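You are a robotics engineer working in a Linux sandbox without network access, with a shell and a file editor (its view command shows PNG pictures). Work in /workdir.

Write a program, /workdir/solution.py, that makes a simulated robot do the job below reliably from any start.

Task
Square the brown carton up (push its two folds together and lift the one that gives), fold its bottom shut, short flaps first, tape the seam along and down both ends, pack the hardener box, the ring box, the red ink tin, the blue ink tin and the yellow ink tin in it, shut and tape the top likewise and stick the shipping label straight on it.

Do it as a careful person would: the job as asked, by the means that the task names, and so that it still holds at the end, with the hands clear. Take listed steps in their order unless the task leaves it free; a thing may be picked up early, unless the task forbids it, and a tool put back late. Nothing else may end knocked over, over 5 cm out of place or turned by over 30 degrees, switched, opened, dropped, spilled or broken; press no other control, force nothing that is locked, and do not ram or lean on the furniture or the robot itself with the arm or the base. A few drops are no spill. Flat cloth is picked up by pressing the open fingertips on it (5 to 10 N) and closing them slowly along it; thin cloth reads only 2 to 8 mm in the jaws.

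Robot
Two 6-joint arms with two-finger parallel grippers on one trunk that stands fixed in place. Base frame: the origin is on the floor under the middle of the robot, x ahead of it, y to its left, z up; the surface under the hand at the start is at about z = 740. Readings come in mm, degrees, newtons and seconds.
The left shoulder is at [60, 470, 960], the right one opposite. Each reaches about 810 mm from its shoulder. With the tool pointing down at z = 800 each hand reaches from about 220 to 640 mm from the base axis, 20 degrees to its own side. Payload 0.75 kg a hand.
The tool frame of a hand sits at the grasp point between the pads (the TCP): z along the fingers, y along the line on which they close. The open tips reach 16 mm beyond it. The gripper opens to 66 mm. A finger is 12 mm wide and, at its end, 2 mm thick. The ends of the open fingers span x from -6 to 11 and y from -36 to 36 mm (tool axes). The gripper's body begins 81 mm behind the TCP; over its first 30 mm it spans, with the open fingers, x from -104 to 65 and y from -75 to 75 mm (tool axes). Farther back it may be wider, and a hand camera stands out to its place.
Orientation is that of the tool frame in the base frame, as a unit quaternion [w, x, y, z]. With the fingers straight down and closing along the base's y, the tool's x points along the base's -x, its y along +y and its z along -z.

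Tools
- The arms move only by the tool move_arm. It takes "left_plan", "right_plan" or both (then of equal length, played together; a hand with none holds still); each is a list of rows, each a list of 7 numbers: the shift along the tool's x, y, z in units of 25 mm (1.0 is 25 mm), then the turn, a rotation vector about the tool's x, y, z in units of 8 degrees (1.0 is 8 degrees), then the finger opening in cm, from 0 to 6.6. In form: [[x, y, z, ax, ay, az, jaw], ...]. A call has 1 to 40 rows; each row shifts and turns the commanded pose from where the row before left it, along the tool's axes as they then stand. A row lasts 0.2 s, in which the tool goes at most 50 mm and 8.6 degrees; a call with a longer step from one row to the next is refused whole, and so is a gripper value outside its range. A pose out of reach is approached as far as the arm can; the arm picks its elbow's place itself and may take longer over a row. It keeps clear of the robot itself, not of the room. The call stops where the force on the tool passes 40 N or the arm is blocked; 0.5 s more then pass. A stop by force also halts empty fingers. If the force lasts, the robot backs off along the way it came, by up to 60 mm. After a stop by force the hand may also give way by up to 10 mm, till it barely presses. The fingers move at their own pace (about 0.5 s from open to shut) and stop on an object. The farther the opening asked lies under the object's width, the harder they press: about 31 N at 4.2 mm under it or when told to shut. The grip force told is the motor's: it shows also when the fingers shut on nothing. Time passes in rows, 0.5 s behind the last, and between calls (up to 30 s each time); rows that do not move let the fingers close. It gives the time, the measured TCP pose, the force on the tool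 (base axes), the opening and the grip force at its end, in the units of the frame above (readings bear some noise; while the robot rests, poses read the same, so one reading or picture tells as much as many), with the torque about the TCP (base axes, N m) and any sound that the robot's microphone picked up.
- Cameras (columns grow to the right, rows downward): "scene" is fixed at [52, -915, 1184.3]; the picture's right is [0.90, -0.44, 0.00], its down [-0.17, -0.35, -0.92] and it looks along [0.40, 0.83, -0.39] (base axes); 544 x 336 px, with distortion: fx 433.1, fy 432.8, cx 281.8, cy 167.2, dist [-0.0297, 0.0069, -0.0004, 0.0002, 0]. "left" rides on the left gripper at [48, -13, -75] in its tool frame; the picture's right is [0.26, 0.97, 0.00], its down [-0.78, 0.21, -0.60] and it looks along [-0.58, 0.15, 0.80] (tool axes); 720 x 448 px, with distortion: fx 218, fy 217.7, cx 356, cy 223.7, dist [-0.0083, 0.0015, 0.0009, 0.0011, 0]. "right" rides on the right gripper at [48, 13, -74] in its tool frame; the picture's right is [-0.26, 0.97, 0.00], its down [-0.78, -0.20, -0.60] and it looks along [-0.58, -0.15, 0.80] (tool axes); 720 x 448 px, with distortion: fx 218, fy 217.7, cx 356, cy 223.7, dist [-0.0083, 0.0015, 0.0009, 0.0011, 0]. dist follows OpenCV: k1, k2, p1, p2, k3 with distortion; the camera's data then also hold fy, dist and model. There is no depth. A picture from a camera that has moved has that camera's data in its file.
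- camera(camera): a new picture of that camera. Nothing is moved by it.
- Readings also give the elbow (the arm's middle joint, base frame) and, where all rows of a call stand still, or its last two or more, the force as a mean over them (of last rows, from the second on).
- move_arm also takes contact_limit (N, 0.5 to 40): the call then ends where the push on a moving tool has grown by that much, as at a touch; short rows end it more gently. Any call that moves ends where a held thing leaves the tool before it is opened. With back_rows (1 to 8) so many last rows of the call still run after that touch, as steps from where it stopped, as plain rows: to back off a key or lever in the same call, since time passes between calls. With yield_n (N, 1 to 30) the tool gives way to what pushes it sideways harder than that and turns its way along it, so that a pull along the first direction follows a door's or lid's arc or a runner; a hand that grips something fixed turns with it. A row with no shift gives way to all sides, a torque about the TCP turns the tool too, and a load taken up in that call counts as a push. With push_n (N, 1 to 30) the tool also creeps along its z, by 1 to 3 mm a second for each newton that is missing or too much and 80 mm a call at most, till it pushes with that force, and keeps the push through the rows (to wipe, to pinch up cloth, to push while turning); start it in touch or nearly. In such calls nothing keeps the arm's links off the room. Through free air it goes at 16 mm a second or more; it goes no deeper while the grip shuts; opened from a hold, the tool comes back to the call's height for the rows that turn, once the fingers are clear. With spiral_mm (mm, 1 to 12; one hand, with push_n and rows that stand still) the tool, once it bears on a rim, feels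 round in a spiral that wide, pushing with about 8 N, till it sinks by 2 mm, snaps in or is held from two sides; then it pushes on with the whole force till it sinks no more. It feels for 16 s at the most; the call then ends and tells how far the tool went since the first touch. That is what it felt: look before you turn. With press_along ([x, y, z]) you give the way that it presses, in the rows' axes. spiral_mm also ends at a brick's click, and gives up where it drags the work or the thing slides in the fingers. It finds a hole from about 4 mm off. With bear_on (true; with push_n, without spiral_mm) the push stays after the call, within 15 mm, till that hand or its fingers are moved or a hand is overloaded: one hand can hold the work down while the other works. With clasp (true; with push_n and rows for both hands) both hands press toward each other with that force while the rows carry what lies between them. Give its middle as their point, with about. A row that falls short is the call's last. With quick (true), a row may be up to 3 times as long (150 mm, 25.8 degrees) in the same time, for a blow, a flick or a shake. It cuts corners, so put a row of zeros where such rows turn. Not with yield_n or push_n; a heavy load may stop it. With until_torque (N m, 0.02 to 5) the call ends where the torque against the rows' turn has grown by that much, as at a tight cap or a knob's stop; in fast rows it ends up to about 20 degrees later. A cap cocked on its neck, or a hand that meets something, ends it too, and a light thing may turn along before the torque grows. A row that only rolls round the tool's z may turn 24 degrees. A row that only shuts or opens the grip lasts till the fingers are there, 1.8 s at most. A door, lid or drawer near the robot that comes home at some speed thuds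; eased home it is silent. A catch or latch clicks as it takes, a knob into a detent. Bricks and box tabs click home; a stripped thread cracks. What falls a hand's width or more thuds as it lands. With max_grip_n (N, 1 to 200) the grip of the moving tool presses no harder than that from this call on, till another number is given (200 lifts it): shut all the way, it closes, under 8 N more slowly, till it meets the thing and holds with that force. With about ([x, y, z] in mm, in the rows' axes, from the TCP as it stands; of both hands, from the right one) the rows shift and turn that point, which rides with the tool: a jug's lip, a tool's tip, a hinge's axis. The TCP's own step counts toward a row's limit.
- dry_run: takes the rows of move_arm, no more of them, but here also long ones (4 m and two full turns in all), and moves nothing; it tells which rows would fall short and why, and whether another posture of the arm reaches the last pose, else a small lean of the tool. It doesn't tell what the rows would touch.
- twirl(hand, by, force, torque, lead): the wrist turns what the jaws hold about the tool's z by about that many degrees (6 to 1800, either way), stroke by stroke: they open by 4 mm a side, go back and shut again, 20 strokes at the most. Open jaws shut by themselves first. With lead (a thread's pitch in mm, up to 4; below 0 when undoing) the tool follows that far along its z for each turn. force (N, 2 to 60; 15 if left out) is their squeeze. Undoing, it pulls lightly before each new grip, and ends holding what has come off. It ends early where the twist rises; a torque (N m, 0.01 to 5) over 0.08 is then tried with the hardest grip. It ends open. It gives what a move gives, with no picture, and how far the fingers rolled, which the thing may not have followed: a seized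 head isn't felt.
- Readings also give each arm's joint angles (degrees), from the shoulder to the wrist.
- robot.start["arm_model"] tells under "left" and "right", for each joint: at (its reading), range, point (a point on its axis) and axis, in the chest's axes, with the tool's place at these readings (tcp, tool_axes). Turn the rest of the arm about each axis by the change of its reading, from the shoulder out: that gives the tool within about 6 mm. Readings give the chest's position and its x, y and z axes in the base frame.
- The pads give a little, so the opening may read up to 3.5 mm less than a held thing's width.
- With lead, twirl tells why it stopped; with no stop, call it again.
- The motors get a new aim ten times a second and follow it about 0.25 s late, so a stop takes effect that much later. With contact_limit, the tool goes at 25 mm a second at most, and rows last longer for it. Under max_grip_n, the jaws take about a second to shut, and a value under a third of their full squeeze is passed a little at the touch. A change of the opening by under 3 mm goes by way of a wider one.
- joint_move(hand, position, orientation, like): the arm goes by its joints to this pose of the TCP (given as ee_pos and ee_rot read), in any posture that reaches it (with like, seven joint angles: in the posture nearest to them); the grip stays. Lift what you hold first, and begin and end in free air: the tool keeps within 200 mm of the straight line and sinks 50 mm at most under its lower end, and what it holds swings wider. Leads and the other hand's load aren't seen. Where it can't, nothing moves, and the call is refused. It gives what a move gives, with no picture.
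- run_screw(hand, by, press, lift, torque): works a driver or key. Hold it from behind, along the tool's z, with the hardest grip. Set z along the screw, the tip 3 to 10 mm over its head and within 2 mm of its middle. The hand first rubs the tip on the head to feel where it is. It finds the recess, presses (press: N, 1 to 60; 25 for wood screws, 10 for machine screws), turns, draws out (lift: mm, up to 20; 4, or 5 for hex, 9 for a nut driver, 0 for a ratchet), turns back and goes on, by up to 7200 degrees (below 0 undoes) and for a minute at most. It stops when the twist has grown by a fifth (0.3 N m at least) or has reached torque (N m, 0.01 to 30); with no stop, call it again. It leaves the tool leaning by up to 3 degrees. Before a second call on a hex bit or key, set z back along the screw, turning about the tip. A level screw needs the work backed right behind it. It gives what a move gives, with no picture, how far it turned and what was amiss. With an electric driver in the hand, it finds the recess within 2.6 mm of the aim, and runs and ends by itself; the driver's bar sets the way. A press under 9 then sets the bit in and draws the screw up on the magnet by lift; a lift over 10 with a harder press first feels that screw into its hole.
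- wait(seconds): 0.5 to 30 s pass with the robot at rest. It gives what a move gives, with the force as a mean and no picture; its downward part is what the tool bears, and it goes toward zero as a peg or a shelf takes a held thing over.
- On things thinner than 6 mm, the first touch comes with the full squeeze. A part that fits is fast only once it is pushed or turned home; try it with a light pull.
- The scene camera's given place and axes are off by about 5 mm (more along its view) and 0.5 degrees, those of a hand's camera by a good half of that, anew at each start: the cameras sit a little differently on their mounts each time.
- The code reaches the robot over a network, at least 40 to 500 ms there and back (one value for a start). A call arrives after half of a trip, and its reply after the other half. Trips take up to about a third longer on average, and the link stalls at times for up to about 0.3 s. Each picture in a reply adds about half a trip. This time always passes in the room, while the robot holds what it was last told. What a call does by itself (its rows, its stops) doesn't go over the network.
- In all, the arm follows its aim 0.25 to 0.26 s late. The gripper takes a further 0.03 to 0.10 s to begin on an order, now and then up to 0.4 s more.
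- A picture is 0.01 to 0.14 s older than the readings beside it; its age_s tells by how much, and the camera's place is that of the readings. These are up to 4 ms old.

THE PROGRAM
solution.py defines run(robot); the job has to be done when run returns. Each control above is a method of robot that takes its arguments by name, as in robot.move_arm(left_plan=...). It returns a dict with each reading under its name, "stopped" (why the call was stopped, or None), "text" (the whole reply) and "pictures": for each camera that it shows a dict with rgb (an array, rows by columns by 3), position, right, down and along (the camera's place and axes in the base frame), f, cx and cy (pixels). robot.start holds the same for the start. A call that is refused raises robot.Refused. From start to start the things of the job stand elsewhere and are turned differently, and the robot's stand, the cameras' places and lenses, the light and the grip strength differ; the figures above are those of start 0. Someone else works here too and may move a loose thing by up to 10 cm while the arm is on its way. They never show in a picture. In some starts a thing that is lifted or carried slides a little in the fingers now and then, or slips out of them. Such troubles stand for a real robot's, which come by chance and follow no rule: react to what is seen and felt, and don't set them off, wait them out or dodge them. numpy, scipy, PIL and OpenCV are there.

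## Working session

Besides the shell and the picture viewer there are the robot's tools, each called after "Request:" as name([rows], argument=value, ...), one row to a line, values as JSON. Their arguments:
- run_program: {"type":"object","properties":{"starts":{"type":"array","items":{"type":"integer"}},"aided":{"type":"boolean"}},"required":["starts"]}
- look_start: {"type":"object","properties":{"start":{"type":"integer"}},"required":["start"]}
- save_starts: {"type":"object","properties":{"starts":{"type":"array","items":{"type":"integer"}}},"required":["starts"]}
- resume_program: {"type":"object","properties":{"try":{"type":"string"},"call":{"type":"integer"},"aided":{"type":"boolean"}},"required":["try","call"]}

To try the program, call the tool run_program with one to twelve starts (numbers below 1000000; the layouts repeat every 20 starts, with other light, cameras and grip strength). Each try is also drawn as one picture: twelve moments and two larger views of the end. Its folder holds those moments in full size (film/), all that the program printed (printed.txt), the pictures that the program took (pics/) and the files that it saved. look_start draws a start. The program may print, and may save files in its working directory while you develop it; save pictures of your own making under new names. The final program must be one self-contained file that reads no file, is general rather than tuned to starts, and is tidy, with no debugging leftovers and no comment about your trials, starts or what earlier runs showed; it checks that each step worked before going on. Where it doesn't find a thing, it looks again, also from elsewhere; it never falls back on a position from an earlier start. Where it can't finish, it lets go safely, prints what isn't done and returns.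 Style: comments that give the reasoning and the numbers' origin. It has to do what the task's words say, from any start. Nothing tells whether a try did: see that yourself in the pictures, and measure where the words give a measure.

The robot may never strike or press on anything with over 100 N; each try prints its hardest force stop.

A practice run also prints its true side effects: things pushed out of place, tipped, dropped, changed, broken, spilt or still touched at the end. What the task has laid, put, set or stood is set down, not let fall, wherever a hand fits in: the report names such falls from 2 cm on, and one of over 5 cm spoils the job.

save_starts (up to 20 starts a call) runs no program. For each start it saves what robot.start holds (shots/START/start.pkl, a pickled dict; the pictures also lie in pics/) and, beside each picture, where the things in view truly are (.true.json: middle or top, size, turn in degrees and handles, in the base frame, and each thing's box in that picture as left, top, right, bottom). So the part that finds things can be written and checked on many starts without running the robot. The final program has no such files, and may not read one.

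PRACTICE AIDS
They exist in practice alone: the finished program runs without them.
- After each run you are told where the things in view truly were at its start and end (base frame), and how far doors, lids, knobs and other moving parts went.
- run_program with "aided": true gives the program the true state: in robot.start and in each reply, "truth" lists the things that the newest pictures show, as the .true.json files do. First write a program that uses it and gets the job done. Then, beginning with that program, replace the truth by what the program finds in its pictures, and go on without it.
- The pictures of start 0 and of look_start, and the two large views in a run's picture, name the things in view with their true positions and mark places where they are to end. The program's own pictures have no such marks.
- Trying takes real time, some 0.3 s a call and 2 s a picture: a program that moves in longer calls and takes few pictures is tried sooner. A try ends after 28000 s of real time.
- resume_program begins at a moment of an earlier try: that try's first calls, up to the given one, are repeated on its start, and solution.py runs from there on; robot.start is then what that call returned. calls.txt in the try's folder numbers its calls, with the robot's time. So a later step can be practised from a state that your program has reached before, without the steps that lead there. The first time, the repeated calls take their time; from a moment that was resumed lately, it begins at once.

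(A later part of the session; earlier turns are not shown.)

```bash
cd /workdir; cat src/m_tape.py src/n_pack.py
```

```text
# ----------------------------------------------------------------------------------------------
# Taping. The right hand runs the gun up the +x end wall, along the seam and down the other end.
# ----------------------------------------------------------------------------------------------

ROLLER, ROLLER_RADIUS = vec(0, 0, 31), 12.0
GUN_WEIGHT = vec(-120, 45, 29)              # where its 4 N act
# The tool in the gun's frame, taken as flat as the table allows. Lifted, the gun then swings in
# the jaws by up to 20 degrees, at which its handle bears on the hand.
GUN_TAKEN = Pose((-203, 33.5, 22), axes(X * sin(38) - Z * cos(38), X))
GUN_SWUNG = [GUN_TAKEN.turned(rot_y(-swing), GUN_TAKEN @ (12 * Z)) for swing in (2, 11, 20)]
GUN_BALLS = np.array([(0, 0, 15, 14), (0, 0, 43, 14), (-35, 15, 19, 25), (-105.5, 59, 29, 60)]
                     + [(x, 34, 29, 20) for x in (-185, -215, -245, -278)], float)
HUB, ROLL = drum(-105.5, 59, 36.5, [55.3]), drum(-105.5, 59, 54.6, [7, 55.5])
# The handle with its rounded edges, and the part of it that lies ahead of the hand's camera.
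HANDLE, HANDLE_FRONT = (np.vstack([corner + 4 * SPHERE for corner in slab((end, -166), (26.6, 40.4), (18.4, 40))])
                        for end in (-288, -250))
TAIL = 66.0                                 # how far the tape goes down each end
STEEP, UPRIGHT, TRAILING = 94.0, 78.0, 34.0  # the handle's elevation at the first end, on top and at the other end
SIDE_X, TOP_Z = HALF_LENGTH + ROLLER_RADIUS, HALF_HEIGHT + ROLLER_RADIUS


def gun_at(carton, x, z, elevation):
    """The gun with its roller's middle over the seam, its handle raised on the leading side."""
    return carton.pose @ touching(vec(x, 0, z), axes(-Y, X * cos(elevation) - Z * sin(elevation)), ROLLER)


def across_seam(carton, height):
    """The open fingers, one on each long flap, near the end that is taped last."""
    return carton.pose @ touching(vec(-70, 0, HALF_HEIGHT + height), attitude(33, 180, 180), TOE)


def beside_seam(carton, height):
    return carton.pose @ touching(vec(-20, 60, HALF_HEIGHT + height), attitude(33, 90, 270), HEEL)


def gun_balls(grip):
    return np.column_stack([grip.inv() @ GUN_BALLS[:, :3], GUN_BALLS[:, 3]])


def taping_room(bench, carton, grip):
    rig, blocks, low = bench.rig, bench.blocks(bench.carton, bench.gun), HALF_HEIGHT - TAIL
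    stroke = [(SIDE_X + 30, low, STEEP), (SIDE_X, TOP_Z + 15, UPRIGHT), (0, TOP_Z, UPRIGHT), (-100, TOP_Z, 70),
              (-SIDE_X - 8, TOP_Z, TRAILING), (-SIDE_X - 8, low, TRAILING), (-SIDE_X - 25, low, 80)]
    room, q = ease(rig.right, [gun_at(carton, *spot) @ grip for spot in stroke], blocks, 22, gun_balls(grip))
    return min(room, ease(rig.left, [across_seam(carton, 70), across_seam(carton, 0), beside_seam(carton, 30)], blocks)[0]), q


def taping_place(bench, carton):
    """Once its bottom is shut, the carton is also to be labelled there."""
    options = []
    for place in product(range(320, 410, 20), range(-120, -55, 15), (-22, -28, -34)):
        carton = carton.at(*place)
        room = min(footing(bench, carton), pinch_plan(bench, [carton])[0] + 5,
                   *(taping_room(bench, carton, grip)[0] for grip in GUN_SWUNG[::2]))
        options.append((room - np.linalg.norm(place - vec(365, -85, -26)) / 15, vec(*place)))
    if carton.lower[0]:
        options = [(min(room, label_plan(bench, carton.but(upper=[90] * 4).at(*place))[0]) + room / 20, place)
                   for room, place in options if room > -5]
    return best(options, "tape the carton", -5)[0]


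def holds_gun(arm):
    return 15 < arm.width < 34


def sight_gun(bench, cameras=(), guesses=None):
    """Find where the gun sits in the jaws and, with other cameras, where the loaded hand is."""
    rig, arm, options = bench.rig, bench.rig.right, []
    if not holds_gun(arm):
        raise Slipped(bench.gun)
    own, others = rig.look("right"), [rig.look(camera) for camera in cameras]
    own.free[:] = 1
    for guess in guesses or [bench.gun_grip]:
        def in_hand(numbers):
            return Pose(numbers[:3], from_rotvec(numbers[3:6])) @ guess.inv()

        def parts(numbers):
            read = own.tool @ in_hand(numbers)
            true = read.moved(numbers[6:])
            return [([own], "red", [read @ HUB, read @ HANDLE_FRONT]), (others[:1], "red", [true @ HUB, true @ HANDLE]),
                    (others[1:], "red", [true @ HANDLE]), (others[1:], "tape", [true @ ROLL])]

        numbers, agreement = fit(parts, np.r_[np.zeros(6), bench.gun_shift], [8, 2, 8, 3, 6, 3, 5, 5, 5],
                                 bench.carton.but(upper=[90] * 4).blocks, reaches=(14, 9, 5, 3))
        options.append((agreement, in_hand(numbers).inv(), numbers[6:]))
    agreement, grip, shift = roomiest(options)
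    note("gun in hand", (agreement, grip.p, atan2(grip.R[0, 2], -grip.R[2, 2]), grip.inv() @ ROLLER, shift))
    if agreement < 0.5 and not guesses:
        return sight_gun(bench, cameras, GUN_SWUNG)
    bench.gun_grip, bench.gun_shift, arm.held = grip, shift, gun_balls(grip)
    arm.touch_point, arm.load_point = grip.inv() @ ROLLER, grip.inv() @ GUN_WEIGHT


def take_gun(bench):
    rig, arm, gun = bench.rig, bench.rig.right, bench.gun
    for _ in range(5):
        arm.jaw = 50
        travel(rig, bench.blocks(), right=(gun.pose @ GUN_TAKEN).moved(90 * Z))
        if not bench.stayed(gun, [rig.look("right"), rig.look("scene")]):
            continue
        bench.gun_home = bench.gun_home or gun.pose
        grasp = gun.pose @ GUN_TAKEN
        for height in (35, 0):
            rig.move(right=grasp.moved(height * Z), step=12)
            rig.settle(arm)
        rig.grip(arm, 0, max_grip_n=200)
        if holds_gun(arm):
            arm.load, arm.load_point = 4.0, GUN_TAKEN.inv() @ GUN_WEIGHT
            rig.move(right=grasp.moved(80 * Z), step=10)
            rig.move(right=grasp.moved(120 * Z))
            if holds_gun(arm):
                return sight_gun(bench, guesses=GUN_SWUNG)
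        arm.load = 0.0
        rig.grip(arm, OPEN)
        rig.move(right=grasp.moved(120 * Z))
    raise Trouble("the tape gun could not be picked up")


def put_gun_back(bench):
    """Its head meets the table first, and it swings back in the jaws as the hand goes on down."""
    rig, arm, gun = bench.rig, bench.rig.right, bench.gun
    gun.pose = bench.gun_home
    grasp = gun.pose @ GUN_TAKEN
    travel(rig, bench.blocks(gun), right=grasp.moved(115 * Z))
    if not holds_gun(arm):
        raise Slipped(gun)
    rig.settle(arm)
    rig.move(right=grasp.moved(60 * Z), step=8)
    arm.load, arm.held, arm.touch_point = 0.0, None, TIP * Z
    rig.move(right=[grasp.moved(10 * Z), Press(grasp, -3 * Z)], step=8)
    tell("gun down")
    rig.grip(arm, 50)
    rig.move(right=arm.pose.moved(90 * Z), step=15)
    bench.stayed(gun, [rig.look("right"), rig.look("scene")])


def hold_down(rig, pose, heights):
    """The left hand comes down on pose(height), harder and harder."""
    rig.work(left=[Press(pose(height), -push * Z) for height, push in heights])


def tape_seam(bench):
    """The tape sticks only where the roller presses it with over 3 N, and is then heard ripping
    off the roll. The roller would catch on the flaps' cut ends, so it goes round both edges in the
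    air, which draws the tape tight over them. Gives whether tape was heard on both end walls."""
    rig, carton, left, right = bench.rig, bench.carton, bench.rig.left, bench.rig.right
    low, inner = HALF_HEIGHT - TAIL, HALF_LENGTH - 12

    def roll(*spots, step=6):
        rig.heard = ""
        stopped = rig.move(right=[Press(gun_at(carton, x, z, elevation).moved(-bench.gun_shift) @ bench.gun_grip,
                                        carton.pose.R @ (push + 0 * X)) for x, z, elevation, push in spots], step=step, turn=3)
        heard = rig.heard
        tell(str(np.round(spots[-1][:3])))
        if not holds_gun(right):
            raise Slipped(bench.gun)
        if stopped:
            raise Trouble(f"the tape gun was stopped ({stopped})")
        return heard

    def along_wall(end, start, finish, elevation):
        # Pushed sideways, the gun gives in the jaws by about 20 mm at the roller.
        for push in (6, 8, 10):
            roll((end * (SIDE_X + 7), start, elevation, 0))
            rig.settle(right)
            pressed = end * (SIDE_X - 20)
            rips = roll((pressed, start, elevation, -end * push * X)).count("rip")
            rips += roll((pressed, finish, elevation, -end * push * X), step=3.2).count("rip")
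            roll((end * (SIDE_X + 2), finish, elevation, 0))
            if rips >= 2:
                return True
        return False

    left.jaw = OPEN
    q = taping_room(bench, carton, bench.gun_grip)[1]
    travel(rig, bench.blocks(bench.gun), left=across_seam(carton, 85), right=q - right.error(q))
    if not bench.carton_stayed():
        return False
    rig.move(left=across_seam(carton, 68), step=9)
    rig.settle(left, within=1, tries=3)
    hold_down(rig, lambda height: across_seam(carton, height), ((50, 0), (35, 2), (18, 7), (0, 15)))
    sight_gun(bench, ("scene", "left"))
    first = along_wall(1, low, HALF_HEIGHT - 10, STEEP)
    roll((SIDE_X + 2, TOP_Z + 10, STEEP, 0), (inner, TOP_Z + 10, UPRIGHT, 0))
    sight_gun(bench, ("scene", "left"))
    roll((inner, TOP_Z + 6, UPRIGHT, 0))
    rig.settle(right)
    roll((inner, TOP_Z, UPRIGHT, -10 * Z), (15, TOP_Z, UPRIGHT, -10 * Z))
    # The roller and the tape now keep the flaps shut, while the left hand makes way.
    rig.move(left=[across_seam(carton, 0), across_seam(carton, 25), beside_seam(carton, 25)], step=15)
    hold_down(rig, lambda height: beside_seam(carton, height), ((10, 0), (0, 15)))
    sight_gun(bench)
    roll((-inner - 6, TOP_Z, 66, -10 * Z))
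    roll((-inner - 6, TOP_Z + 6, 66, 0), (-SIDE_X - 8, TOP_Z + 2, TRAILING, 0))
    sight_gun(bench, ("scene",))
    last = along_wall(-1, HALF_HEIGHT - 6, low + 8, TRAILING)
    # Tipped up and drawn away, the gun parts the tape.
    roll((-SIDE_X - 30, low, 65, 0), (-SIDE_X - 70, HALF_HEIGHT, 80, 0), (-SIDE_X - 60, TOP_Z + 55, 80, 0), step=10)
    rig.move(left=[beside_seam(carton, 0), beside_seam(carton, 60)], step=15)
    bench.carton = carton.but(upper=[90] * 4)
    return first and last


def seam_shows_tape(views, carton):
    """Tape is much redder against blue than the card beside it. Glare may hide it in one view."""
    along, across = np.meshgrid(np.arange(-100, 101, 5.0), np.arange(-48, 49, 4.0))
    points = carton.pose @ np.stack([along, across, np.full(along.shape, HALF_HEIGHT)], -1)
    shows, off = np.zeros(along.shape[1], bool), np.abs(across[:, 0])
    for view in views:
        colours = sample(np.float32(view.rgb), view.project(points)) + 1
        warmth = np.log(colours[..., 0] / colours[..., 2])
        shows |= np.median(warmth[off < 13], axis=0) - np.median(warmth[off > 33], axis=0) > 0.25
    note("seam", (shows.mean(),))
    return shows.mean() > 0.92


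# ----------------------------------------------------------------------------------------------
# Packing
# ----------------------------------------------------------------------------------------------

FLARE = -56     # bent out so far, the long flaps let the hand's cameras in
FLOOR = BOARD / 2 - SHORT_HINGE
# As they are creased, the top short flaps sweep both ends of the carton: they pass a tin within
# 50 mm of the middle and the ring box within 68. So the items go into the middle, the hardener box
# on two of the tins. In the order of Bench.items: x, y, height, the tilt that the edges of the
# bottom flaps give them, and how far off along y they come down, to keep off their neighbours.
SLOTS = [(37, -33, 0, -8, 0), (-25, -50, -1, 5, 8), (-24, 3, -1, 5, 12), (24, 48, -1, -6, 0), (-13, -12, 38, 5, 0)]


def slot_pose(slot, mirror):
    """In the carton's frame: the item's pose, and the way to where it comes down."""
    x, y, height, tilt, off = slot
    return Pose((mirror[0] * x, mirror[1] * y, FLOOR + height), rot_y(mirror[0] * tilt)), mirror[1] * off * Y


def over_rim(slot):
    """How far above its slot an item is clear of the flaps."""
    return LONG_HINGE + FLAP + 20 - FLOOR - slot[2]


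def ways_in(bench, carton, item, slot, mirror, grasps=None):
    """Ways to lower an item into a slot: room, the grasp, the item's pose there, joint angles above."""
    arm, options, rim = bench.rig.left, [], carton.rim
    blocks, opening = [*bench.blocks(bench.carton, *bench.items), *rim], item.size[1] + RELEASE
    contents = [block(carton.pose @ other.pose, *extents) for other in bench.packed for extents in other.body]
    hand, (place, sideways) = hand_balls("left", opening), slot_pose(slot, mirror)
    for grasp in grasps or [item_grasp(item, lean, 0) for lean in range(2, 39, 6)]:
        for turn in range(0, 360, 15) if item in bench.tins else (90, 270):
            pose = place @ Pose(R=rot_z(turn))
            way = [carton.pose @ pose.moved(off) @ grasp for off in (sideways + over_rim(slot) * Z, sideways + 7 * Z, 0)]
            balls = np.column_stack([way[-1] @ hand[:, :3], hand[:, 3]])
            if gap_to_blocks(balls, rim) > -5:
                room, q = ease(arm, way, blocks, opening)
                # A finger may graze a neighbour, which gives way.
                room = min(room, 14, gap_to_blocks(balls, contents) + 8)
                options.append((room - np.abs(q - arm.q).max() / 200, grasp, pose, q))
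    return options


def packing_plan(bench, carton):
    """The room to pack, and which way round the slots are best laid."""
    return roomiest((min(roomiest(ways_in(bench, carton, item, slot, mirror))[0] for item, slot in zip(bench.items, SLOTS)), mirror)
                    for mirror in product((1, -1), repeat=2))


def turn_upright(bench):
    """Turn the carton over on to its taped bottom, at a place where the left hand can pack it."""
    carton, options, plans = Carton(Pose(), lower=(90,) * 4), [], []
    next_place = taping_place(bench, carton)
    for place in product(range(300, 425, 20), range(-70, 40, 15), (-10, -20, -30)):
        flared = carton.but(upper=(0, 0, FLARE, FLARE)).at(*place)
        # Farther than 565 mm from its shoulder, the hand cannot lean as it must.
        too_far = max(np.linalg.norm(place[:2] - SHOULDER["left"][:2]) - 565, 0)
        room = min(footing(bench, flared) - 5, pinch_plan(bench, [flared, carton.at(*next_place)])[0], 10 - too_far / 4)
        options.append((room - np.linalg.norm(place - vec(340, -10, -20)) / 40, place))
    for room, place in sorted(options, reverse=True)[:6]:
        upright = carton.at(*place)
        room = min(room, long_flap_plan(bench, upright, FLARE)[0], packing_plan(bench, upright.but(upper=(0, 0, -25, -25)))[0])
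        for turn in (180, -180):
            plan = turn_plan(bench, turning(carton, bench.carton.place, place, Y, turn), FLANK_OF,
                             range(-60, 61, 15), [(-33, 33), (-20, 33), (-33, 20), (-10, 25)])
            plans.append((min(room, plan[0]) + (room + plan[0]) / 10, *plan[1:]))
    if not turn_over(bench, *best(plans, "turn the carton upright", -3)):
        turn_upright(bench)


def flare(bench):
    for _ in range(3):
        if max(bench.carton.upper[2:]) > -16:
            bend_long_flaps(bench, FLARE)


def pack_item(bench, item, slot, mirror):
    """False if it has to be taken up again. Once packed, its pose is kept in the carton's frame."""
    rig, arm = bench.rig, bench.rig.left
    options = ways_in(bench, bench.carton, item, slot, mirror)
    grasp = pick(bench, item, {round(lean_of(option[1])) for option in options if option[0] > roomiest(options)[0] - 3})
    for _ in range(4):
        room, *way = roomiest(ways_in(bench, bench.carton, item, slot, mirror, [grasp]))
        note("way in", (room, lean_of(grasp), way and way[1].yaw))
        if room < -4:
            break
        _, pose, q = way
        travel(rig, bench.blocks(item), left=q - arm.error(q))
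        if lost(bench, item):
            return False
        views = [rig.look(camera) for camera in rig.mounts]
        before, grasp = grasp, sight_held(arm, item, grasp, views[0])
        if bench.carton_stayed(views) and np.linalg.norm(grasp.p - before.p) < 6 and abs(lean_of(grasp) - lean_of(before)) < 6:
            frame = bench.carton.pose
            if set_down(rig, item, frame @ pose, grasp, over_rim(slot), frame.R @ slot_pose(slot, mirror)[1]):
                item.pose = pose
                bench.packed.append(item)
                return True
    put_aside(bench, item, grasp)
    return False


def look_inside(bench):
    """From above, the left hand sees best where the carton and its contents are."""
    rig, middle = bench.rig, bench.carton.pose.p
    rig.left.jaw = OPEN
    above = bench.view_from(rig.left, middle, homeward(rig.left, middle), 8, 350)
    carton = bench.sight_standing((0.5, 0.5, 8, 8), [above, rig.look("right")])
    for item in bench.packed:
        blocks = [block(carton.pose @ other.pose, *extents) for other in bench.packed if other is not item for extents in other.body]
        pose, agreement = item.fitted([above], carton.pose @ item.pose, [*blocks, *carton.rim], reaches=(9, 5, 3))
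        note(item.name, (agreement, carton.pose.inv() @ pose.p))
        if agreement > 0.5:
            item.pose = carton.pose.inv() @ pose


def pack(bench):
    rig = bench.rig
    # The right hand watches the carton from where it is out of the left one's way.
    rig.right.jaw = OPEN
    travel(rig, bench.blocks(), right=bench.viewpoint(rig.right, bench.carton.pose.p, -100, 45, 450, balls_of(rig.left)))
    look_inside(bench)
    mirror, = best([packing_plan(bench, bench.carton)], "pack the carton", -4)
    for item, slot in zip(bench.items, SLOTS):
        if item in bench.packed:
            continue
        if not any(pack_item(bench, item, slot, mirror) for _ in range(4)):
            raise Trouble(f"the {item.name} could not be packed")
        look_inside(bench)
        ishow(item)
```

```bash
cd /workdir; cat src/o_label.py src/p_job.py src/dev.py; cat build.sh tools/d.sh tools/mockall.sh
```

```text
# ----------------------------------------------------------------------------------------------
# The label. Its frame sits in its middle, x pointing away from the end by which it is held.
# ----------------------------------------------------------------------------------------------

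LABEL = slab((-57, 57), (-38, 38), (0, 0))
NIP = vec(-44, 0, 0)                # where the fingertips take it
FREE = 101.0                        # its length beyond them
# Its slope at the fingertips as it is peeled, as its far end lands and as it is let go. The
# lower finger is a wedge of 24 degrees, which must stay off the carton.
PEELING, LANDING, LYING = 30.0, 12.0, 20.0


def label_on_feeder(feeder):
    return feeder.pose @ Pose(75 * Z, rot_z(90))


def label_spot(carton):
    """As the leaflet shows it: lengthwise, between the seam and a long edge."""
    return carton.pose @ Pose((0, 41, HALF_HEIGHT))


def nip_at(label, slope, shift=0.0):
    """A frame on the label between the fingertips."""
    return label @ Pose(NIP + shift, rot_y(slope))


def hanging(droop=20.5):
    """Points along the held label from the nip on. Its weight bends it like a beam."""
    slopes = droop * (1 - (1 - np.arange(0.1, 1, 0.2)) ** 3)
    steps = np.column_stack([cos(slopes), 0 * slopes, -sin(slopes)]) * FREE / 5
    return np.vstack([np.zeros(3), np.cumsum(steps, axis=0)])


def peeling(feeder):
    """The nip on its way to the label, on it, and once it is peeled off at a steady slope."""
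    label, drawn = label_on_feeder(feeder), 160 * vec(1 - cos(PEELING), 0, sin(PEELING))
    return [nip_at(label, PEELING, shift) for shift in (-45 * X, 0, drawn, drawn + 60 * Z)]


def laying(carton, lowest):
    """The nip high over the carton, just over it, as the label's far end lands, and on down."""
    spot, landed = label_spot(carton), FREE * X - rot_y(LANDING) @ hanging()[-1]
    return [nip_at(spot, PEELING, 110 * Z), nip_at(spot, LANDING, landed + 16 * Z), nip_at(spot, LANDING, landed),
            nip_at(spot, LANDING + 3, vec(5.5, 0, 32)), nip_at(spot, LYING, vec(lowest ** 2 / 200, 0, lowest))]


def label_plan(bench, carton):
    """The room to take the label to a carton, the tool in the nip's frame, how low it can go
    there, and the first joint angles. The hand may come in askew, as long as its pads lie flat."""
    options, blocks = [], [*bench.blocks(bench.carton, bench.feeder), bench.feeder.blocks[0]]
    for roll, swerve in product((1, -1), (0, -20, 20, -40, -60)):
        grip, lowest = touching(np.zeros(3), rot_z(swerve) @ axes(X, roll * Y), (HEEL + TOE) / 2), 14 + swerve ** 2 / 300
        poses = [nip @ grip for nip in [*peeling(bench.feeder), *laying(carton, lowest)]]
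        room, q = ease(bench.rig.left, poses, blocks, 0)
        room = min(room + 8, ease(bench.rig.left, poses[:2], carton.blocks, 26, near=q)[0])
        options.append((min(room, 15) - abs(swerve) / 8, grip, lowest, q))
    return roomiest(options)


def dab(spot, x, height, R):
    return spot @ touching(vec(x, 0, height), R, HEEL)


def sight_label(rig, grip):
    """The tool in the nip's frame as the other cameras show it, or None if the hand is empty."""
    views = [rig.look("right"), rig.look("scene")]

    def seen(numbers):
        return Pose((*numbers[:2], 0), rot_z(numbers[2])) @ grip

    def parts(numbers):
        line, nip = hanging(numbers[3]), rig.left.pose @ seen(numbers).inv()
        return [(views, "light", [nip @ [p + y * Y for p in line[k:k + 2] for y in (-38, 38)] for k in range(5)])]

    numbers, agreement = fit(parts, [0, 0, 0, 20.5], [3, 5, 4, 2], reaches=(15, 9, 5, 3))
    note("label in hand", (agreement, numbers[:3], numbers[3]))
    return seen(numbers) if agreement > 0.25 else None


def peel_label(bench, grip, q):
    """False if the feeder was no longer in its place."""
    rig, arm, feeder = bench.rig, bench.rig.left, bench.feeder
    rig.grip(arm, 26)
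    watch = bench.viewpoint(rig.right, label_on_feeder(feeder).p, -110, 50, 400, balls_of(arm, q))
    travel(rig, bench.blocks(), left=q - arm.error(q), right=watch)
    if not bench.stayed(feeder, [rig.look(camera) for camera in rig.mounts]):
        return False
    _, on, off, up = (nip @ grip for nip in peeling(feeder))
    rig.settle(arm)
    rig.move(left=on, step=8)
    rig.settle(arm, within=1)
    rig.grip(arm, 0, max_grip_n=15)
    rig.stay(arm, 3)
    rig.move(left=off, step=4)
    rig.move(left=up, step=15)
    return True


def lay_label(bench, grip, lowest):
    """The left hand lands the label's far end, the right one pins it and presses it on from there.
    False if the left hand turns out to be empty."""
    rig, left, right = bench.rig, bench.rig.left, bench.rig.right
    rig.grip(right, 44)
    rig.move(left=laying(bench.carton, lowest)[0] @ grip, step=15)
    left.held = np.column_stack([grip.inv() @ hanging()[[2, 4]], (40, 40)])
    bench.carton_stayed()
    spot, nips, options = label_spot(bench.carton), laying(bench.carton, lowest), []
    others = np.vstack([arm_balls("left", inverse("left", nip @ grip, left.q), 0) for nip in nips[::4]])
    for lean, spin in product((5, 15, 25), (180, 200, 220, 0)):
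        R = attitude(lean, spin, spin)
        room, q = ease(right, [dab(spot, 70, 130, R), dab(spot, 52, 0, R)], bench.blocks(bench.carton), 44, others=others)
        options.append((min(room, 15) - lean / 10 - spin % 180 / 10, R, q))
    R, q = best(options, "press the label on", -6)
    travel(rig, bench.blocks(), left=left.joints_for(nips[0] @ grip, left.q), right=q - right.error(q))
    rig.move(left=nips[1] @ grip, step=10)
    left.held, grip = None, sight_label(rig, grip)
    if grip is None:
        return False
    rig.move(left=nips[1] @ grip, step=4)
    rig.settle(left, within=1)
    rig.move(left=[nip @ grip for nip in nips[2:]], step=3)
    rig.move(right=dab(spot, 40, 15, R), step=15)
    rig.settle(right)
    rig.move(right=[dab(spot, 40, 2, R), Press(dab(spot, 40, 0, R), -6 * Z)], step=4)
    # The lower finger is drawn backward off the glue.
    left.jaw, let_go, back = 10, left.goal.moved(4 * Z), -spot.R[:, 0]
    rig.move(left=[let_go] * 3)
    rig.move(left=let_go.moved(30 * back), step=3)
    rig.move(left=let_go.moved(70 * back + 130 * Y + 80 * Z), step=20)
    rig.move(right=[goal for x in np.linspace(50, -50, 9) for goal in
                    (dab(spot, x + 6, 14, R), dab(spot, x, 6, R), *[Press(dab(spot, x, 0, R), -6 * Z)] * 2, dab(spot, x, 3, R))], step=8)
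    rig.move(right=dab(spot, -20, 130, R), step=20)
    return True


def stick_label(bench):
    rig = bench.rig
    for _ in range(4):
        if label_plan(bench, bench.carton)[0] < -3:
            move_carton(bench, taping_place(bench, bench.carton))
        grip, lowest, q = best([label_plan(bench, bench.carton)], "take the label", -8)
        if peel_label(bench, grip, q) and lay_label(bench, grip, lowest):
            break
    else:
        raise Trouble("the label could not be peeled off")
    spot = label_spot(bench.carton)
    rig.left.jaw = rig.right.jaw = OPEN
    pose, agreement = Thing("label", [("light", [LABEL])], [], (0, 180)).fitted(bench.views_round(spot.p, lean=30), spot)
    note("label", (agreement, (spot.inv() @ pose).p, (spot.inv() @ pose).yaw))
    if agreement < 0.4 or abs((spot.inv() @ pose).yaw) > 5:
        raise Trouble("the label does not lie straight on the carton")


# ----------------------------------------------------------------------------------------------
# The job
# ----------------------------------------------------------------------------------------------

def shut_short_flaps(bench):
    """If the second pinch feels wrong too, the long flaps will show whether the short ones are in."""
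    for _ in range(3):
        if fold_short_flaps(bench, taping_place(bench, bench.carton)) and min(bench.carton.upper[:2]) > 70:
            return


def shut_long_flaps(bench):
    """From 36 degrees on, the open fingers can span both flaps and hold them down."""
    for _ in range(3):
        if min(bench.carton.upper[2:]) > 37:
            return
        bend_long_flaps(bench, 89)
    if min(bench.carton.upper[2:]) < 34:
        raise Trouble("the long flaps do not shut")


def tape_end(bench):
    for _ in range(3):
        if taping_room(bench, bench.carton, GUN_SWUNG[1])[0] < -2:
            move_carton(bench, taping_place(bench, bench.carton))
        shut_long_flaps(bench)
        take_gun(bench)
        down_both_ends = tape_seam(bench)
        put_gun_back(bench)
        carton = bench.sight_standing((1, 1, 15, 15))
        if down_both_ends and min(carton.upper[2:]) > 84 and seam_shows_tape(bench.carton_views, carton):
            return
    raise Trouble("the tape does not hold the seam")


def let_go(bench):
    """After trouble: ease off, draw both hands up, and set down what they still hold."""
    rig = bench.rig
    for arm in rig.arms.values():
        arm.bias = np.zeros(6)
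        if arm.held is None:
            arm.jaw = min(arm.width + 20, OPEN)
        with suppress(Trouble):
            rig.move(**{arm.side: arm.pose}, step=8)
            for _ in range(4):
                if gap_to_blocks(balls_of(arm), [TABLE_BLOCK, *bench.blocks(bench.gun, bench.in_hand)]) < 25:
                    rig.move(**{arm.side: arm.goal.ahead(-12).moved(30 * Z)}, step=10)
    with suppress(Trouble):
        if bench.in_hand and not lost(bench, bench.in_hand):
            put_aside(bench, bench.in_hand, bench.item_grasp)
    with suppress(Trouble):
        if rig.right.load and not holds_gun(rig.right):
            rig.right.load, rig.right.held, rig.right.touch_point = 0.0, None, TIP * Z
            bench.gun.pose = on_table(*rig.right.pose.p[:2], 0)
            bench.find(bench.gun)
            take_gun(bench)
        if rig.right.load:
            put_gun_back(bench)


STEPS = [("finding the things", Bench.survey), ("making room", clear_space), ("squaring the carton up", square_up),
         ("turning its bottom up", stand_on_end), ("folding the bottom's short flaps", shut_short_flaps),
         ("folding its long flaps", shut_long_flaps), ("taping the bottom", tape_end),
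         ("turning the carton upright", turn_upright), ("opening it wide", flare), ("packing the five items", pack),
         ("folding the top's short flaps", shut_short_flaps), ("folding its long flaps", shut_long_flaps),
         ("taping the top", tape_end), ("sticking the label on", stick_label)]


def done(bench, step):
    """Each step goes on from where things stand, so after trouble it can be tried again."""
    for _ in range(3):
        try:
            step(bench)
            return True
        except Trouble as trouble:
            print(f"Trouble: {trouble}.")
            trace()
            let_go(bench)
    return False


def run(robot):
    bench = Bench(Rig(robot))
    for k, (_, step) in enumerate(STEPS):
        if not done(bench, step):
            print("Not done: " + ", ".join(name for name, _ in STEPS[k:]) + ".")
            return
    print("The carton is packed, taped at bottom and top, and labelled.")


import pickle as _pk, time as _tm
class Logged:
    """Development wrapper: logs every call."""
    def __init__(self, robot, base=0):
        self._r=robot; self.start=robot.start; self.Refused=robot.Refused; self.n=base; self.log=[]; self.truth={}
        self._take(robot.start); self.last=robot.start; self.t0=_tm.time(); self.time=robot.start.get('time',0)
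    def _take(self,r):
        if r.get('pictures'): self.fresh=r.get('truth',[])
        for t in r.get('truth',[]):
            self.truth[t['name']]=dict(t,n=self.n) if r.get('pictures') or t['name'] not in self.truth else self.truth[t['name']]
    def __getattr__(self,name):
        f=getattr(self._r,name)
        def call(**kw):
            self.n+=1
            r=f(**kw); self._take(r); self.last=r; self.time=r.get('time',self.time)
            e={k:v for k,v in r.items() if k!='pictures'}
            e['pictures']={}
            for c,p in r.get('pictures',{}).items():
                fn=f'c{self.n:03d}_{c}.png'
                if not MOCK: cv2.imwrite(fn,p['rgb'][:,:,::-1])
                e['pictures'][c]={**{k:v for k,v in p.items() if k!='rgb'},'file':fn}
            self.log.append(dict(n=self.n,call=name,kw=kw,reply=e,wall=_tm.time()-self.t0))
            for ln in r.get('text','').split('\n'):
                if 'out of reach' in ln: say(ln[:200])
            if r.get('stopped'): say('stopped:',r['stopped'])
            if r.get('heard'): say('heard',r['heard'])
            return r
        return call
    def dump(self):
        _pk.dump(dict(start={k:v for k,v in self.start.items()},log=self.log),open('log.pkl','wb'))
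np.set_printoptions(precision=1,suppress=True,linewidth=200)
DEV={}; MOCK=False; RESUME=None
def say(*a):
    r=DEV['rig'].robot; ln=' '.join([f'[{r.n} {r.time:.0f}s]',*[('%.2f'%x if isinstance(x,float) else str(x)) for x in a]])
    if MOCK: print(ln)
    else: open('dev.txt','a').write(ln+'\n')
def note(what,vals):
    say(' .',what,*[f'P{v.p.round()}z{v.R[:,2].round(2).tolist()}y{v.yaw:.0f}' if isinstance(v,Pose) else v.round() if isinstance(v,np.ndarray) and v.size>3 else v for v in vals if isinstance(v,(Pose,np.ndarray,float,int,str))])
def checkpoint(name):
    rig,bench=DEV['rig'],DEV['bench']; r=rig.robot
    if r.log and r.log[-1]['call']!='move_arm': rig.stay(rig.left)
    memo={}
    def enc(o):
        if isinstance(o,(View,Logged)): return None
        if isinstance(o,dict): return {k:enc(v) for k,v in o.items()}
        if isinstance(o,(list,tuple)): return type(o)(enc(v) for v in o)
        if type(o).__name__ in globals() and hasattr(o,'__dict__'):
            if id(o) not in memo: memo[id(o)]=m={'__class__':type(o).__name__}; m.update(enc(o.__dict__))
            return memo[id(o)]
        return o
    _pk.dump(dict(n=r.n,truth=r.truth,dev=enc(DEV)),open(f'ck_{name}.pkl','wb'))
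    say(f'CHECKPOINT {name} wall={_tm.time()-r.t0:.0f}')
def thaw(path):
    d=_pk.load(open('/workdir/runs/'+path,'rb')); memo={}
    def dec(o):
        if isinstance(o,dict) and '__class__' in o:
            if id(o) not in memo:
                memo[id(o)]=x=object.__new__(globals()[o['__class__']]); x.__dict__.update({k:dec(v) for k,v in o.items() if k!='__class__'})
            return memo[id(o)]
        if isinstance(o,dict): return {k:dec(v) for k,v in o.items()}
        if isinstance(o,(list,tuple)): return type(o)(dec(v) for v in o)
        return o
    return d,dec(d['dev'])
def gauge():
    T=DEV['rig'].robot.truth
    if 'brown carton back wall' in T:
        t=T['brown carton']; b=T['brown carton back wall']
        DEV['G']=DEV['bench'].carton.pose@Pose([1.3,0,0])@on_table(*t['centre'][:2],atan2(b['pivot'][1]-t['centre'][1],b['pivot'][0]-t['centre'][0])).inv()
def tell(tag='',cam=None):
    if MOCK: return
    rig=DEV['rig']; r=rig.robot
    for c in (cam or '').split(): rig.look(c)
    T=r.truth; s=tag+':'
    for a in rig.arms.values(): s+=f' {a.side[0].upper()} err{a.pose.p-a.goal.p} F{a.force.round()} w{a.width:.0f}'
    def now(n):
        n='brown carton '+n
        return ('%.0f'%T[n]['now']+('' if r.n-T[n].get('n',0)<4 else '?')) if n in T else '-'
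    if 'G' in DEV and 'brown carton left wall' in T:
        a,b=[DEV['G']@vec(*T[f'brown carton {k} wall']['centre']) for k in SIDES]
        s+=f" | C{((a+b)/2).round()} y{atan2(*(b-a)[1::-1]):.1f}"
        s+=' W '+now('left wall')+'/'+now('right wall')+' B '+' '.join(now(k+' bottom flap') for k in ('left','right','front','back'))+' T '+' '.join(now(k+' top flap') for k in ('left','right','front','back'))
    say(s)
def run(robot):
    if RESUME:
        d,dev=thaw(RESUME); DEV.update(dev); rig=DEV['rig']; rig.robot=Logged(robot,d['n']); rig.robot.truth={**d['truth'],**rig.robot.truth}
    else:
        DEV['rig']=rig=Rig(Logged(robot)); DEV['bench']=Bench(rig)
    b=DEV['bench']; fresh=Bench(rig)
    for t,f in zip([b.gun,b.feeder,b.leaflet,*b.items],[fresh.gun,fresh.feeder,fresh.leaflet,*fresh.items]): vars(t).update({k:v for k,v in vars(f).items() if k!='pose'})
    for k,v in vars(fresh).items(): vars(b).setdefault(k,v)
    try: main(DEV['bench'])
    except Exception:
        import traceback; tb='\n'.join(l for l in traceback.format_exc().split('\n') if not l.startswith('    '))[-600:]; MOCK or print(tb); say(tb)
    finally: rig.robot.dump()
def gshow(tag,cams='scene'):
    tell(tag,cams)
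    if MOCK: return
    rig=DEV['rig']; b=DEV['bench']; g=rig.robot.truth.get('red tape gun'); P=(rig.right.pose@b.gun_grip.inv()).moved(b.gun_shift)
    say('      roller',b.carton.pose.inv()@(P@ROLLER),'gun err',g and P.inv()@(DEV['G']@vec(*g['centre']))-vec(-141.5,47,29),[t for t in rig.robot.fresh if 'tape' in t['name'] and 'gun' not in t['name']] or '')
def ishow(item=None):
    if MOCK: return
    r=DEV['rig'].robot; b=DEV['bench']; T=r.truth
    if 'G' not in DEV: return
    a,c=[DEV['G']@vec(*T[f'brown carton {k} wall']['centre']) for k in SIDES]; C=Pose((a+c)/2,rot_z(wrap(atan2(*(c-a)[1::-1]),180)))
    seen={}
    for e in r.log[-3:]:
        for t in e['reply'].get('truth',[]) if e['reply']['pictures'] else []:
            if 'centre' not in t: continue
            p=C.inv()@(DEV['G']@vec(*t['centre']))
            if 'carton' not in t['name'] and abs(p[0])<130 and abs(p[1])<100: seen[tuple(p.round())]=f"{t['name'][:4]}{p.round()}t{t.get('tilt')}"
    say('   true',*seen.values())
def lshow(tag,cams='left right scene'):
    tell(tag,cams)
    if MOCK: return
    rig=DEV['rig']; b=DEV['bench']; g=rig.robot.truth.get('shipping label'); p=DEV['G']@vec(*g['centre'])
    say('      label',rig.robot.n-g['n'],'in carton',b.carton.pose.inv()@p,'in tool',rig.left.pose.inv()@p,{k:v for k,v in g.items() if k not in('name','n','centre')})
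def trace():
    import traceback; tb=traceback.format_exc(); say('TROUBLE line ',' '.join(re.findall(r'in (\w+)\n',tb)),tb.strip().split('\n')[-1])
NAMES='survey clear square stood short long taped upright flared packed short2 long2 taped2 label'.split()
def steps(bench,first='survey',last='label'):
    for k in range(NAMES.index(first),NAMES.index(last)+1):
        if not done(bench,STEPS[k][1]): print('NOT DONE',NAMES[k]); return
        if k==0: gauge()
        checkpoint(NAMES[k])
    print('done')
#!/bin/bash
# build.sh exp/foo.py : library parts + dev wrapper + experiment -> solution.py
cd /workdir; cat src/[a-c]_*.py $(ls src/[d-y]_*.py 2>/dev/null) src/dev.py "$@" > solution.py; python3 -m py_compile solution.py
#!/bin/bash
# d.sh run [from-pattern] : compact dev log
for d in /workdir/runs/$1*; do echo "== $d"; awk -v p="${2:-.}" '$0~p{f=1} f' $d/dev.txt | grep -v '\. look\|\. work\|\. take \|\. put the' | sed 's/  */ /g; s/\[ /[/g; s/\. / /g; s/\.\]/]/g; s/ \]/]/g' | cut -c1-${3:-175}; done
#!/bin/bash
cd /workdir; (python3 tools/mock.py -q 0 1 2 3 4 5 6 7 8 9 > tmp/a.txt & python3 tools/mock.py -q 10 11 12 13 14 15 16 17 18 19 > tmp/b.txt; wait)
cat tmp/a.txt tmp/b.txt | grep -v '^  File\|^    [~a-km-z^]\|^$\|^ *[~^]' | sed 's/mock: robot time//; s/^    low: //' | awk '{printf "%s%s", $0, (/cpu/ ? "\n" : "; ")}'
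```

```bash
cd /workdir; cat tools/mock.py tools/mock_extra.py; cat tools/lib.py; cat exp/p7.py | head -30
```

```text
#!/usr/bin/env python3
"""mock.py starts... : run solution.py on a purely kinematic robot with blind perception."""
import re,sys,os,pickle,json,glob,time
os.environ['OMP_NUM_THREADS']='1'
os.makedirs('/workdir/tmp/mock',exist_ok=True); os.chdir('/workdir/tmp/mock')
g={'__name__':'sol'}; exec(compile(open('/workdir/solution.py').read(),'/workdir/solution.py','exec'),g); g['MOCK']=True; globals().update({k:v for k,v in g.items() if not k.startswith('__')})
class Mock:
    class Refused(Exception): pass
    def __init__(self,s):
        self.start=pickle.load(open(f'/workdir/shots/{s}/start.pkl','rb')); self.t=0; self.pics=0; self.calls=0
        self.q={k:np.delete(self.start[k+'_joint angles'],2) for k in SIDES}; self.aim={k:Arm(k,self.start).aim for k in SIDES}; self.w={k:66 for k in SIDES}
        if g.get('RESUME'):
            d,dev=thaw(g['RESUME'])
            for k,a in dev['rig'].arms.items(): self.q[k]=a.q; self.aim[k]=a.aim; self.w[k]=a.width
    def reply(self):
        r=dict(self.start,stopped=None,text='',pictures={},time=self.t)
        for k in SIDES:
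            P=forward(k,self.q[k]); r[k+'_ee_pos']=P.p; r[k+'_ee_rot']=np.roll(Rotation.from_matrix(P.R).as_quat(),1)
            r[k+'_joint angles']=list(np.insert(self.q[k],2,0)); r[k+'_width']=self.w[k]; r[k+'_mean force']=[0,0,0]
        return r
    def move_arm(self,**kw):
        for k in SIDES:
            if k+'_plan' in kw: self.q[k]=DEV['rig'].arms[k].goal_q; self.w[k]=kw[k+'_plan'][-1][6]*10
        self.t+=0.8+0.2*len(kw.get('left_plan') or kw['right_plan']); self.calls+=1
        return self.reply()
    def joint_move(self,hand,like,**k): self.q[hand]=np.delete(like,2); self.t+=1; return self.reply()
    def wait(self,seconds): self.t+=seconds; return self.reply()
    def camera(self,camera): self.pics+=1; return dict(self.reply(),pictures={camera:self.start['pictures'][camera]})
def survey(b):
    D=pickle.load(open(f'/workdir/tmp/things{s}.pkl','rb')); b.table=Pose(*D['table']); b.carton.pose=on_table(*pickle.load(open(f'/workdir/tmp/cal{s}.pkl','rb'))['flat'])
    D['hardener box'],D['ring box']=D['h'],D['r']
    for t in (b.gun,b.feeder,b.leaflet,*b.items): t.pose=Pose(*D[t.name])
    travel(b.rig,UNKNOWN,**{k:Pose(v[-1][:3],attitude(*v[-1][3:])) for k,v in SURVEY.items()})
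Bench.survey=survey; g['fit']=lambda parts,start,*a,**k:(np.array(start,float),1.0); g['holds']=lambda *a:True
Rig.look=lambda rig,c: rig.robot.camera(camera=c) and None
exec(open('/workdir/tools/mock_extra.py').read())
quiet='-q' in sys.argv
if quiet:
    def note(what,vals):
        if what!='look' and ' ' in what and isinstance(vals[0],float) and vals[0]<6 and vals[0]!=1: print('    low:',what,'%.1f'%vals[0])
    g['note']=note; g['say']=lambda *a:'line ' in str(a[0]) and print('    ERR',' '.join(re.findall(r'in (\w+)\n',a[0])),a[0].strip().split('\n')[-1])
for s in [int(a) for a in sys.argv[1:] if a!='-q'] or [4]:
    m=Mock(s); t=time.time(); g['run'](m); print(s,'mock: robot time %.0f s, %d calls, %d pics, cpu %.1f s'%(m.t,m.calls,m.pics,time.time()-t),flush=True)
g['holds_gun']=lambda *a:True
class _V(View):
    free=np.zeros(3)
    def __init__(s): pass
Rig.look=lambda rig,c: rig.robot.camera(camera=c) and _V()
g['seam_shows_tape']=lambda *a:True
_rep=Mock.reply; Mock.reply=lambda m:dict(_rep(m),heard='rip rip')
_say=g['say']; g['say']=lambda *a: a[0]=='heard' or _say(*a)
def _look(rig,c):
    rig.robot.camera(camera=c); v=_V(); v.tool=rig.arms[c].pose if c in rig.arms else None; return v
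Rig.look=_look
import pickle,sys,glob,json,os
for _f in sorted(glob.glob('/workdir/src/[a-y]_*.py')): exec(compile(open(_f).read(),_f,'exec'))
np.set_printoptions(precision=1,suppress=True,linewidth=200)
def load(run):
    d=pickle.load(open(run+'/log.pkl','rb'))
    return d['start'],d['log']
def pic(run,e):
    (c,p),=e['reply']['pictures'].items()
    return c,dict(p,rgb=cv2.imread(run+'/'+p['file'])[:,:,::-1])
def aims(st,L):
    """yield (entry, {side:(q,q_aim)}) for the move calls of a whole (not resumed) run"""
    A={s:forward(s,np.delete(st[s+'_joint angles'],2)) for s in SIDES}
    for e in L:
        if e['call']!='move_arm': continue
        r=e['reply'];o={}
        for s in SIDES:
            q=np.delete(r[s+'_joint angles'],2)
            for row in e['kw'].get(s+'_plan',[]): A[s]=A[s]@Pose(vec(*row[:3])*25,from_rotvec(vec(*row[3:6])*8))
            if r['stopped']: A[s]=forward(s,q)
            o[s]=(q,inverse(s,A[s],q))
        yield e,o
def survey_dir(s): return f'/workdir/runs/{40+s//10:03d}_start{s}'
def all_truth(st,L):
    T={}
    for r in [st]+[e['reply'] for e in L]:
        for t in r.get('truth',[]): T[(t['name'],tuple(t['centre'])) if t['name']=='ink tin' else t['name']]=t
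    return T
class _Still:
    def __init__(self,st): self.start=st
def views_of(run,rig=None,want=None):
    st,L=load(run); rig=rig or Rig(_Still(st)); out=[]
    for a in rig.arms.values(): a.read(st)
    for e in L:
        if e['call']=='camera':
            if want is None or e['n'] in want:
                c,p=pic(run,e); v=View(rig,c,p); v.n=e['n']; v.truth=e['reply'].get('truth'); out.append(v)
        elif 'left_joint angles' in e['reply']:
            for a in rig.arms.values(): a.read(e['reply']); a.jaw=a.width
    return rig,out,all_truth(st,L)
def grid(ims,cols):
    h=max(i.shape[0] for i in ims); w=max(i.shape[1] for i in ims); M=np.zeros((h*-(-len(ims)//cols),w*cols,3),np.uint8)
    for k,i in enumerate(ims): M[k//cols*h:k//cols*h+i.shape[0],k%cols*w:k%cols*w+i.shape[1]]=i if i.ndim==3 else i[...,None]
    return M
def show(ims,cols,sc=1,name='/workdir/tmp/m.png'):
    cv2.imwrite(name,cv2.resize(grid(ims,cols),None,fx=sc,fy=sc,interpolation=cv2.INTER_AREA)[:,:,::-1])
def calibrated(s):
    rig,V,T=views_of(survey_dir(s)); d=pickle.load(open(f'/workdir/tmp/cal{s}.pkl','rb')); rig.white=d['white']
    for k,a in rig.arms.items(): a.offsets,a.sag,b=d['cal'][k]; a.base=Pose(*b)
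    for k,m in d['mounts'].items(): rig.mounts[k]=Pose(*m)
    for v in V: v.place()
    return rig,V,T,d['flat']
def drawn(v,parts,blocks=(),reach=4,crop=None,z=2):
    im=cv2.resize(v.rgb,None,fx=z,fy=z,interpolation=cv2.INTER_CUBIC); allp=[]
    for paint,solids in parts:
        o=Outline(v,solids,paint,reach,blocks); at=v.project(o.points(np.vstack(solids)))
        for a,e,op,f in zip(at,o.edge,o.open,o.found):
            if op: cv2.circle(im,tuple(np.int32(np.round((a+.5)*z-.5))),1,(0,255,0) if f and np.linalg.norm(a-e)<2 else (255,0,255),-1); allp.append(a)
    if crop:
        c=np.mean(allp,0) if allp else vec(360,224); x=int(np.clip(c[0]-crop/2,0,v.width-crop)*z); y=int(np.clip(c[1]-crop/2,0,v.height-crop)*z)
        im=im[y:y+int(crop*z),x:x+int(crop*z)]
    return im
def state(path):
    g=globals(); src=open('/workdir/src/dev.py').read(); g['_pk']=pickle
    exec(src[src.index('def thaw'):src.index('def gauge')],g)
    return thaw(path)[1]
def seen(ck,run,want):
    D=state(ck); rig,V,T=views_of('/workdir/runs/'+run,D['rig'],want); return D,D['bench'],V
def unrolled(v,c):
    s,y=np.meshgrid(np.arange(-215,215.),np.arange(83,-84.,-1)); over=np.maximum(np.abs(s)-HALF_LENGTH,0)
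    P=c.pose@np.stack([np.clip(s,-HALF_LENGTH,HALF_LENGTH),y,HALF_HEIGHT-over],-1); N=np.where(over[...,None]>0,np.sign(s)[...,None]*X,Z)@c.pose.R.T
    im=sample(v.rgb,v.project(P))*(((v.pose.p-P)*N).sum(-1)>0)[...,None]; im=np.uint8(255*(im/255)**0.7)
    im[83,::4]=im[59,::8]=im[107,::8]=255
    for k in (-164,-114,114,164): im[::4,215+k]=255
    return im

RESUME='057_start14/ck_hover.pkl'
def main(bench):
    rig=bench.rig; arm=rig.left; c=bench.carton; roll=DEV['roll']; right=rig.right
    T=c.pose@Pose((0,41,HALF_HEIGHT))
    def held(pitch,tips): return nipping(T,roll,pitch).moved(T.R@(tips-(NIP-57)*X))
    land=57*X-hanging(12)[-1]; low=vec(57-100,0,14); say('land',land)
    def dab(x,h,R): return T@touching(vec(x,0,h),R,HEEL)
    others=balls_of(arm,arm.joints_for(held(20,low),arm.q))
    R,q=best([(lambda r:(min(r[0],20)-lean/10,R,r[1]))(ease(right,[dab(40,90,R),dab(52,0,R)],bench.blocks(c),44,others=others)) for lean in (10,20,30) for az in (0,180) for R in [attitude(lean,az,az)]],'dab')
    rig.move(left=held(12,land+14*Z),step=10); rig.settle(arm,within=1); lshow('above','right')
    rig.grip(right,44); travel(rig,bench.blocks(),right=q-right.error(q)); lshow('above','right')
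    rig.move(left=[held(12,land),held(15,vec(57-95.5,0,32))],step=3); lshow('land','right scene')
    rig.move(left=held(20,low),step=3); lshow('low'); checkpoint('low')
    rig.move(right=dab(40,15,R),step=15); rig.settle(right); rig.move(right=[dab(40,2,R),Press(dab(40,0,R),-6*Z)],step=4); lshow('pressed','left')
    arm.jaw=10; rig.move(left=held(20,low+4*Z)); rig.stay(arm,2); lshow('opened','left right')
    rig.move(left=held(20,low+4*Z-30*X),step=3); lshow('back','left right')
    rig.move(left=held(20,low+60*Z-100*X+100*Y),step=20); checkpoint('off')
    rig.move(right=[g for x in np.linspace(50,-50,9) for g in (dab(x+6,14,R),dab(x,6,R),Press(dab(x,0,R),-6*Z),Press(dab(x,0,R),-6*Z),dab(x,3,R))]+[dab(-50,90,R)],step=8); lshow('dabbed')
```

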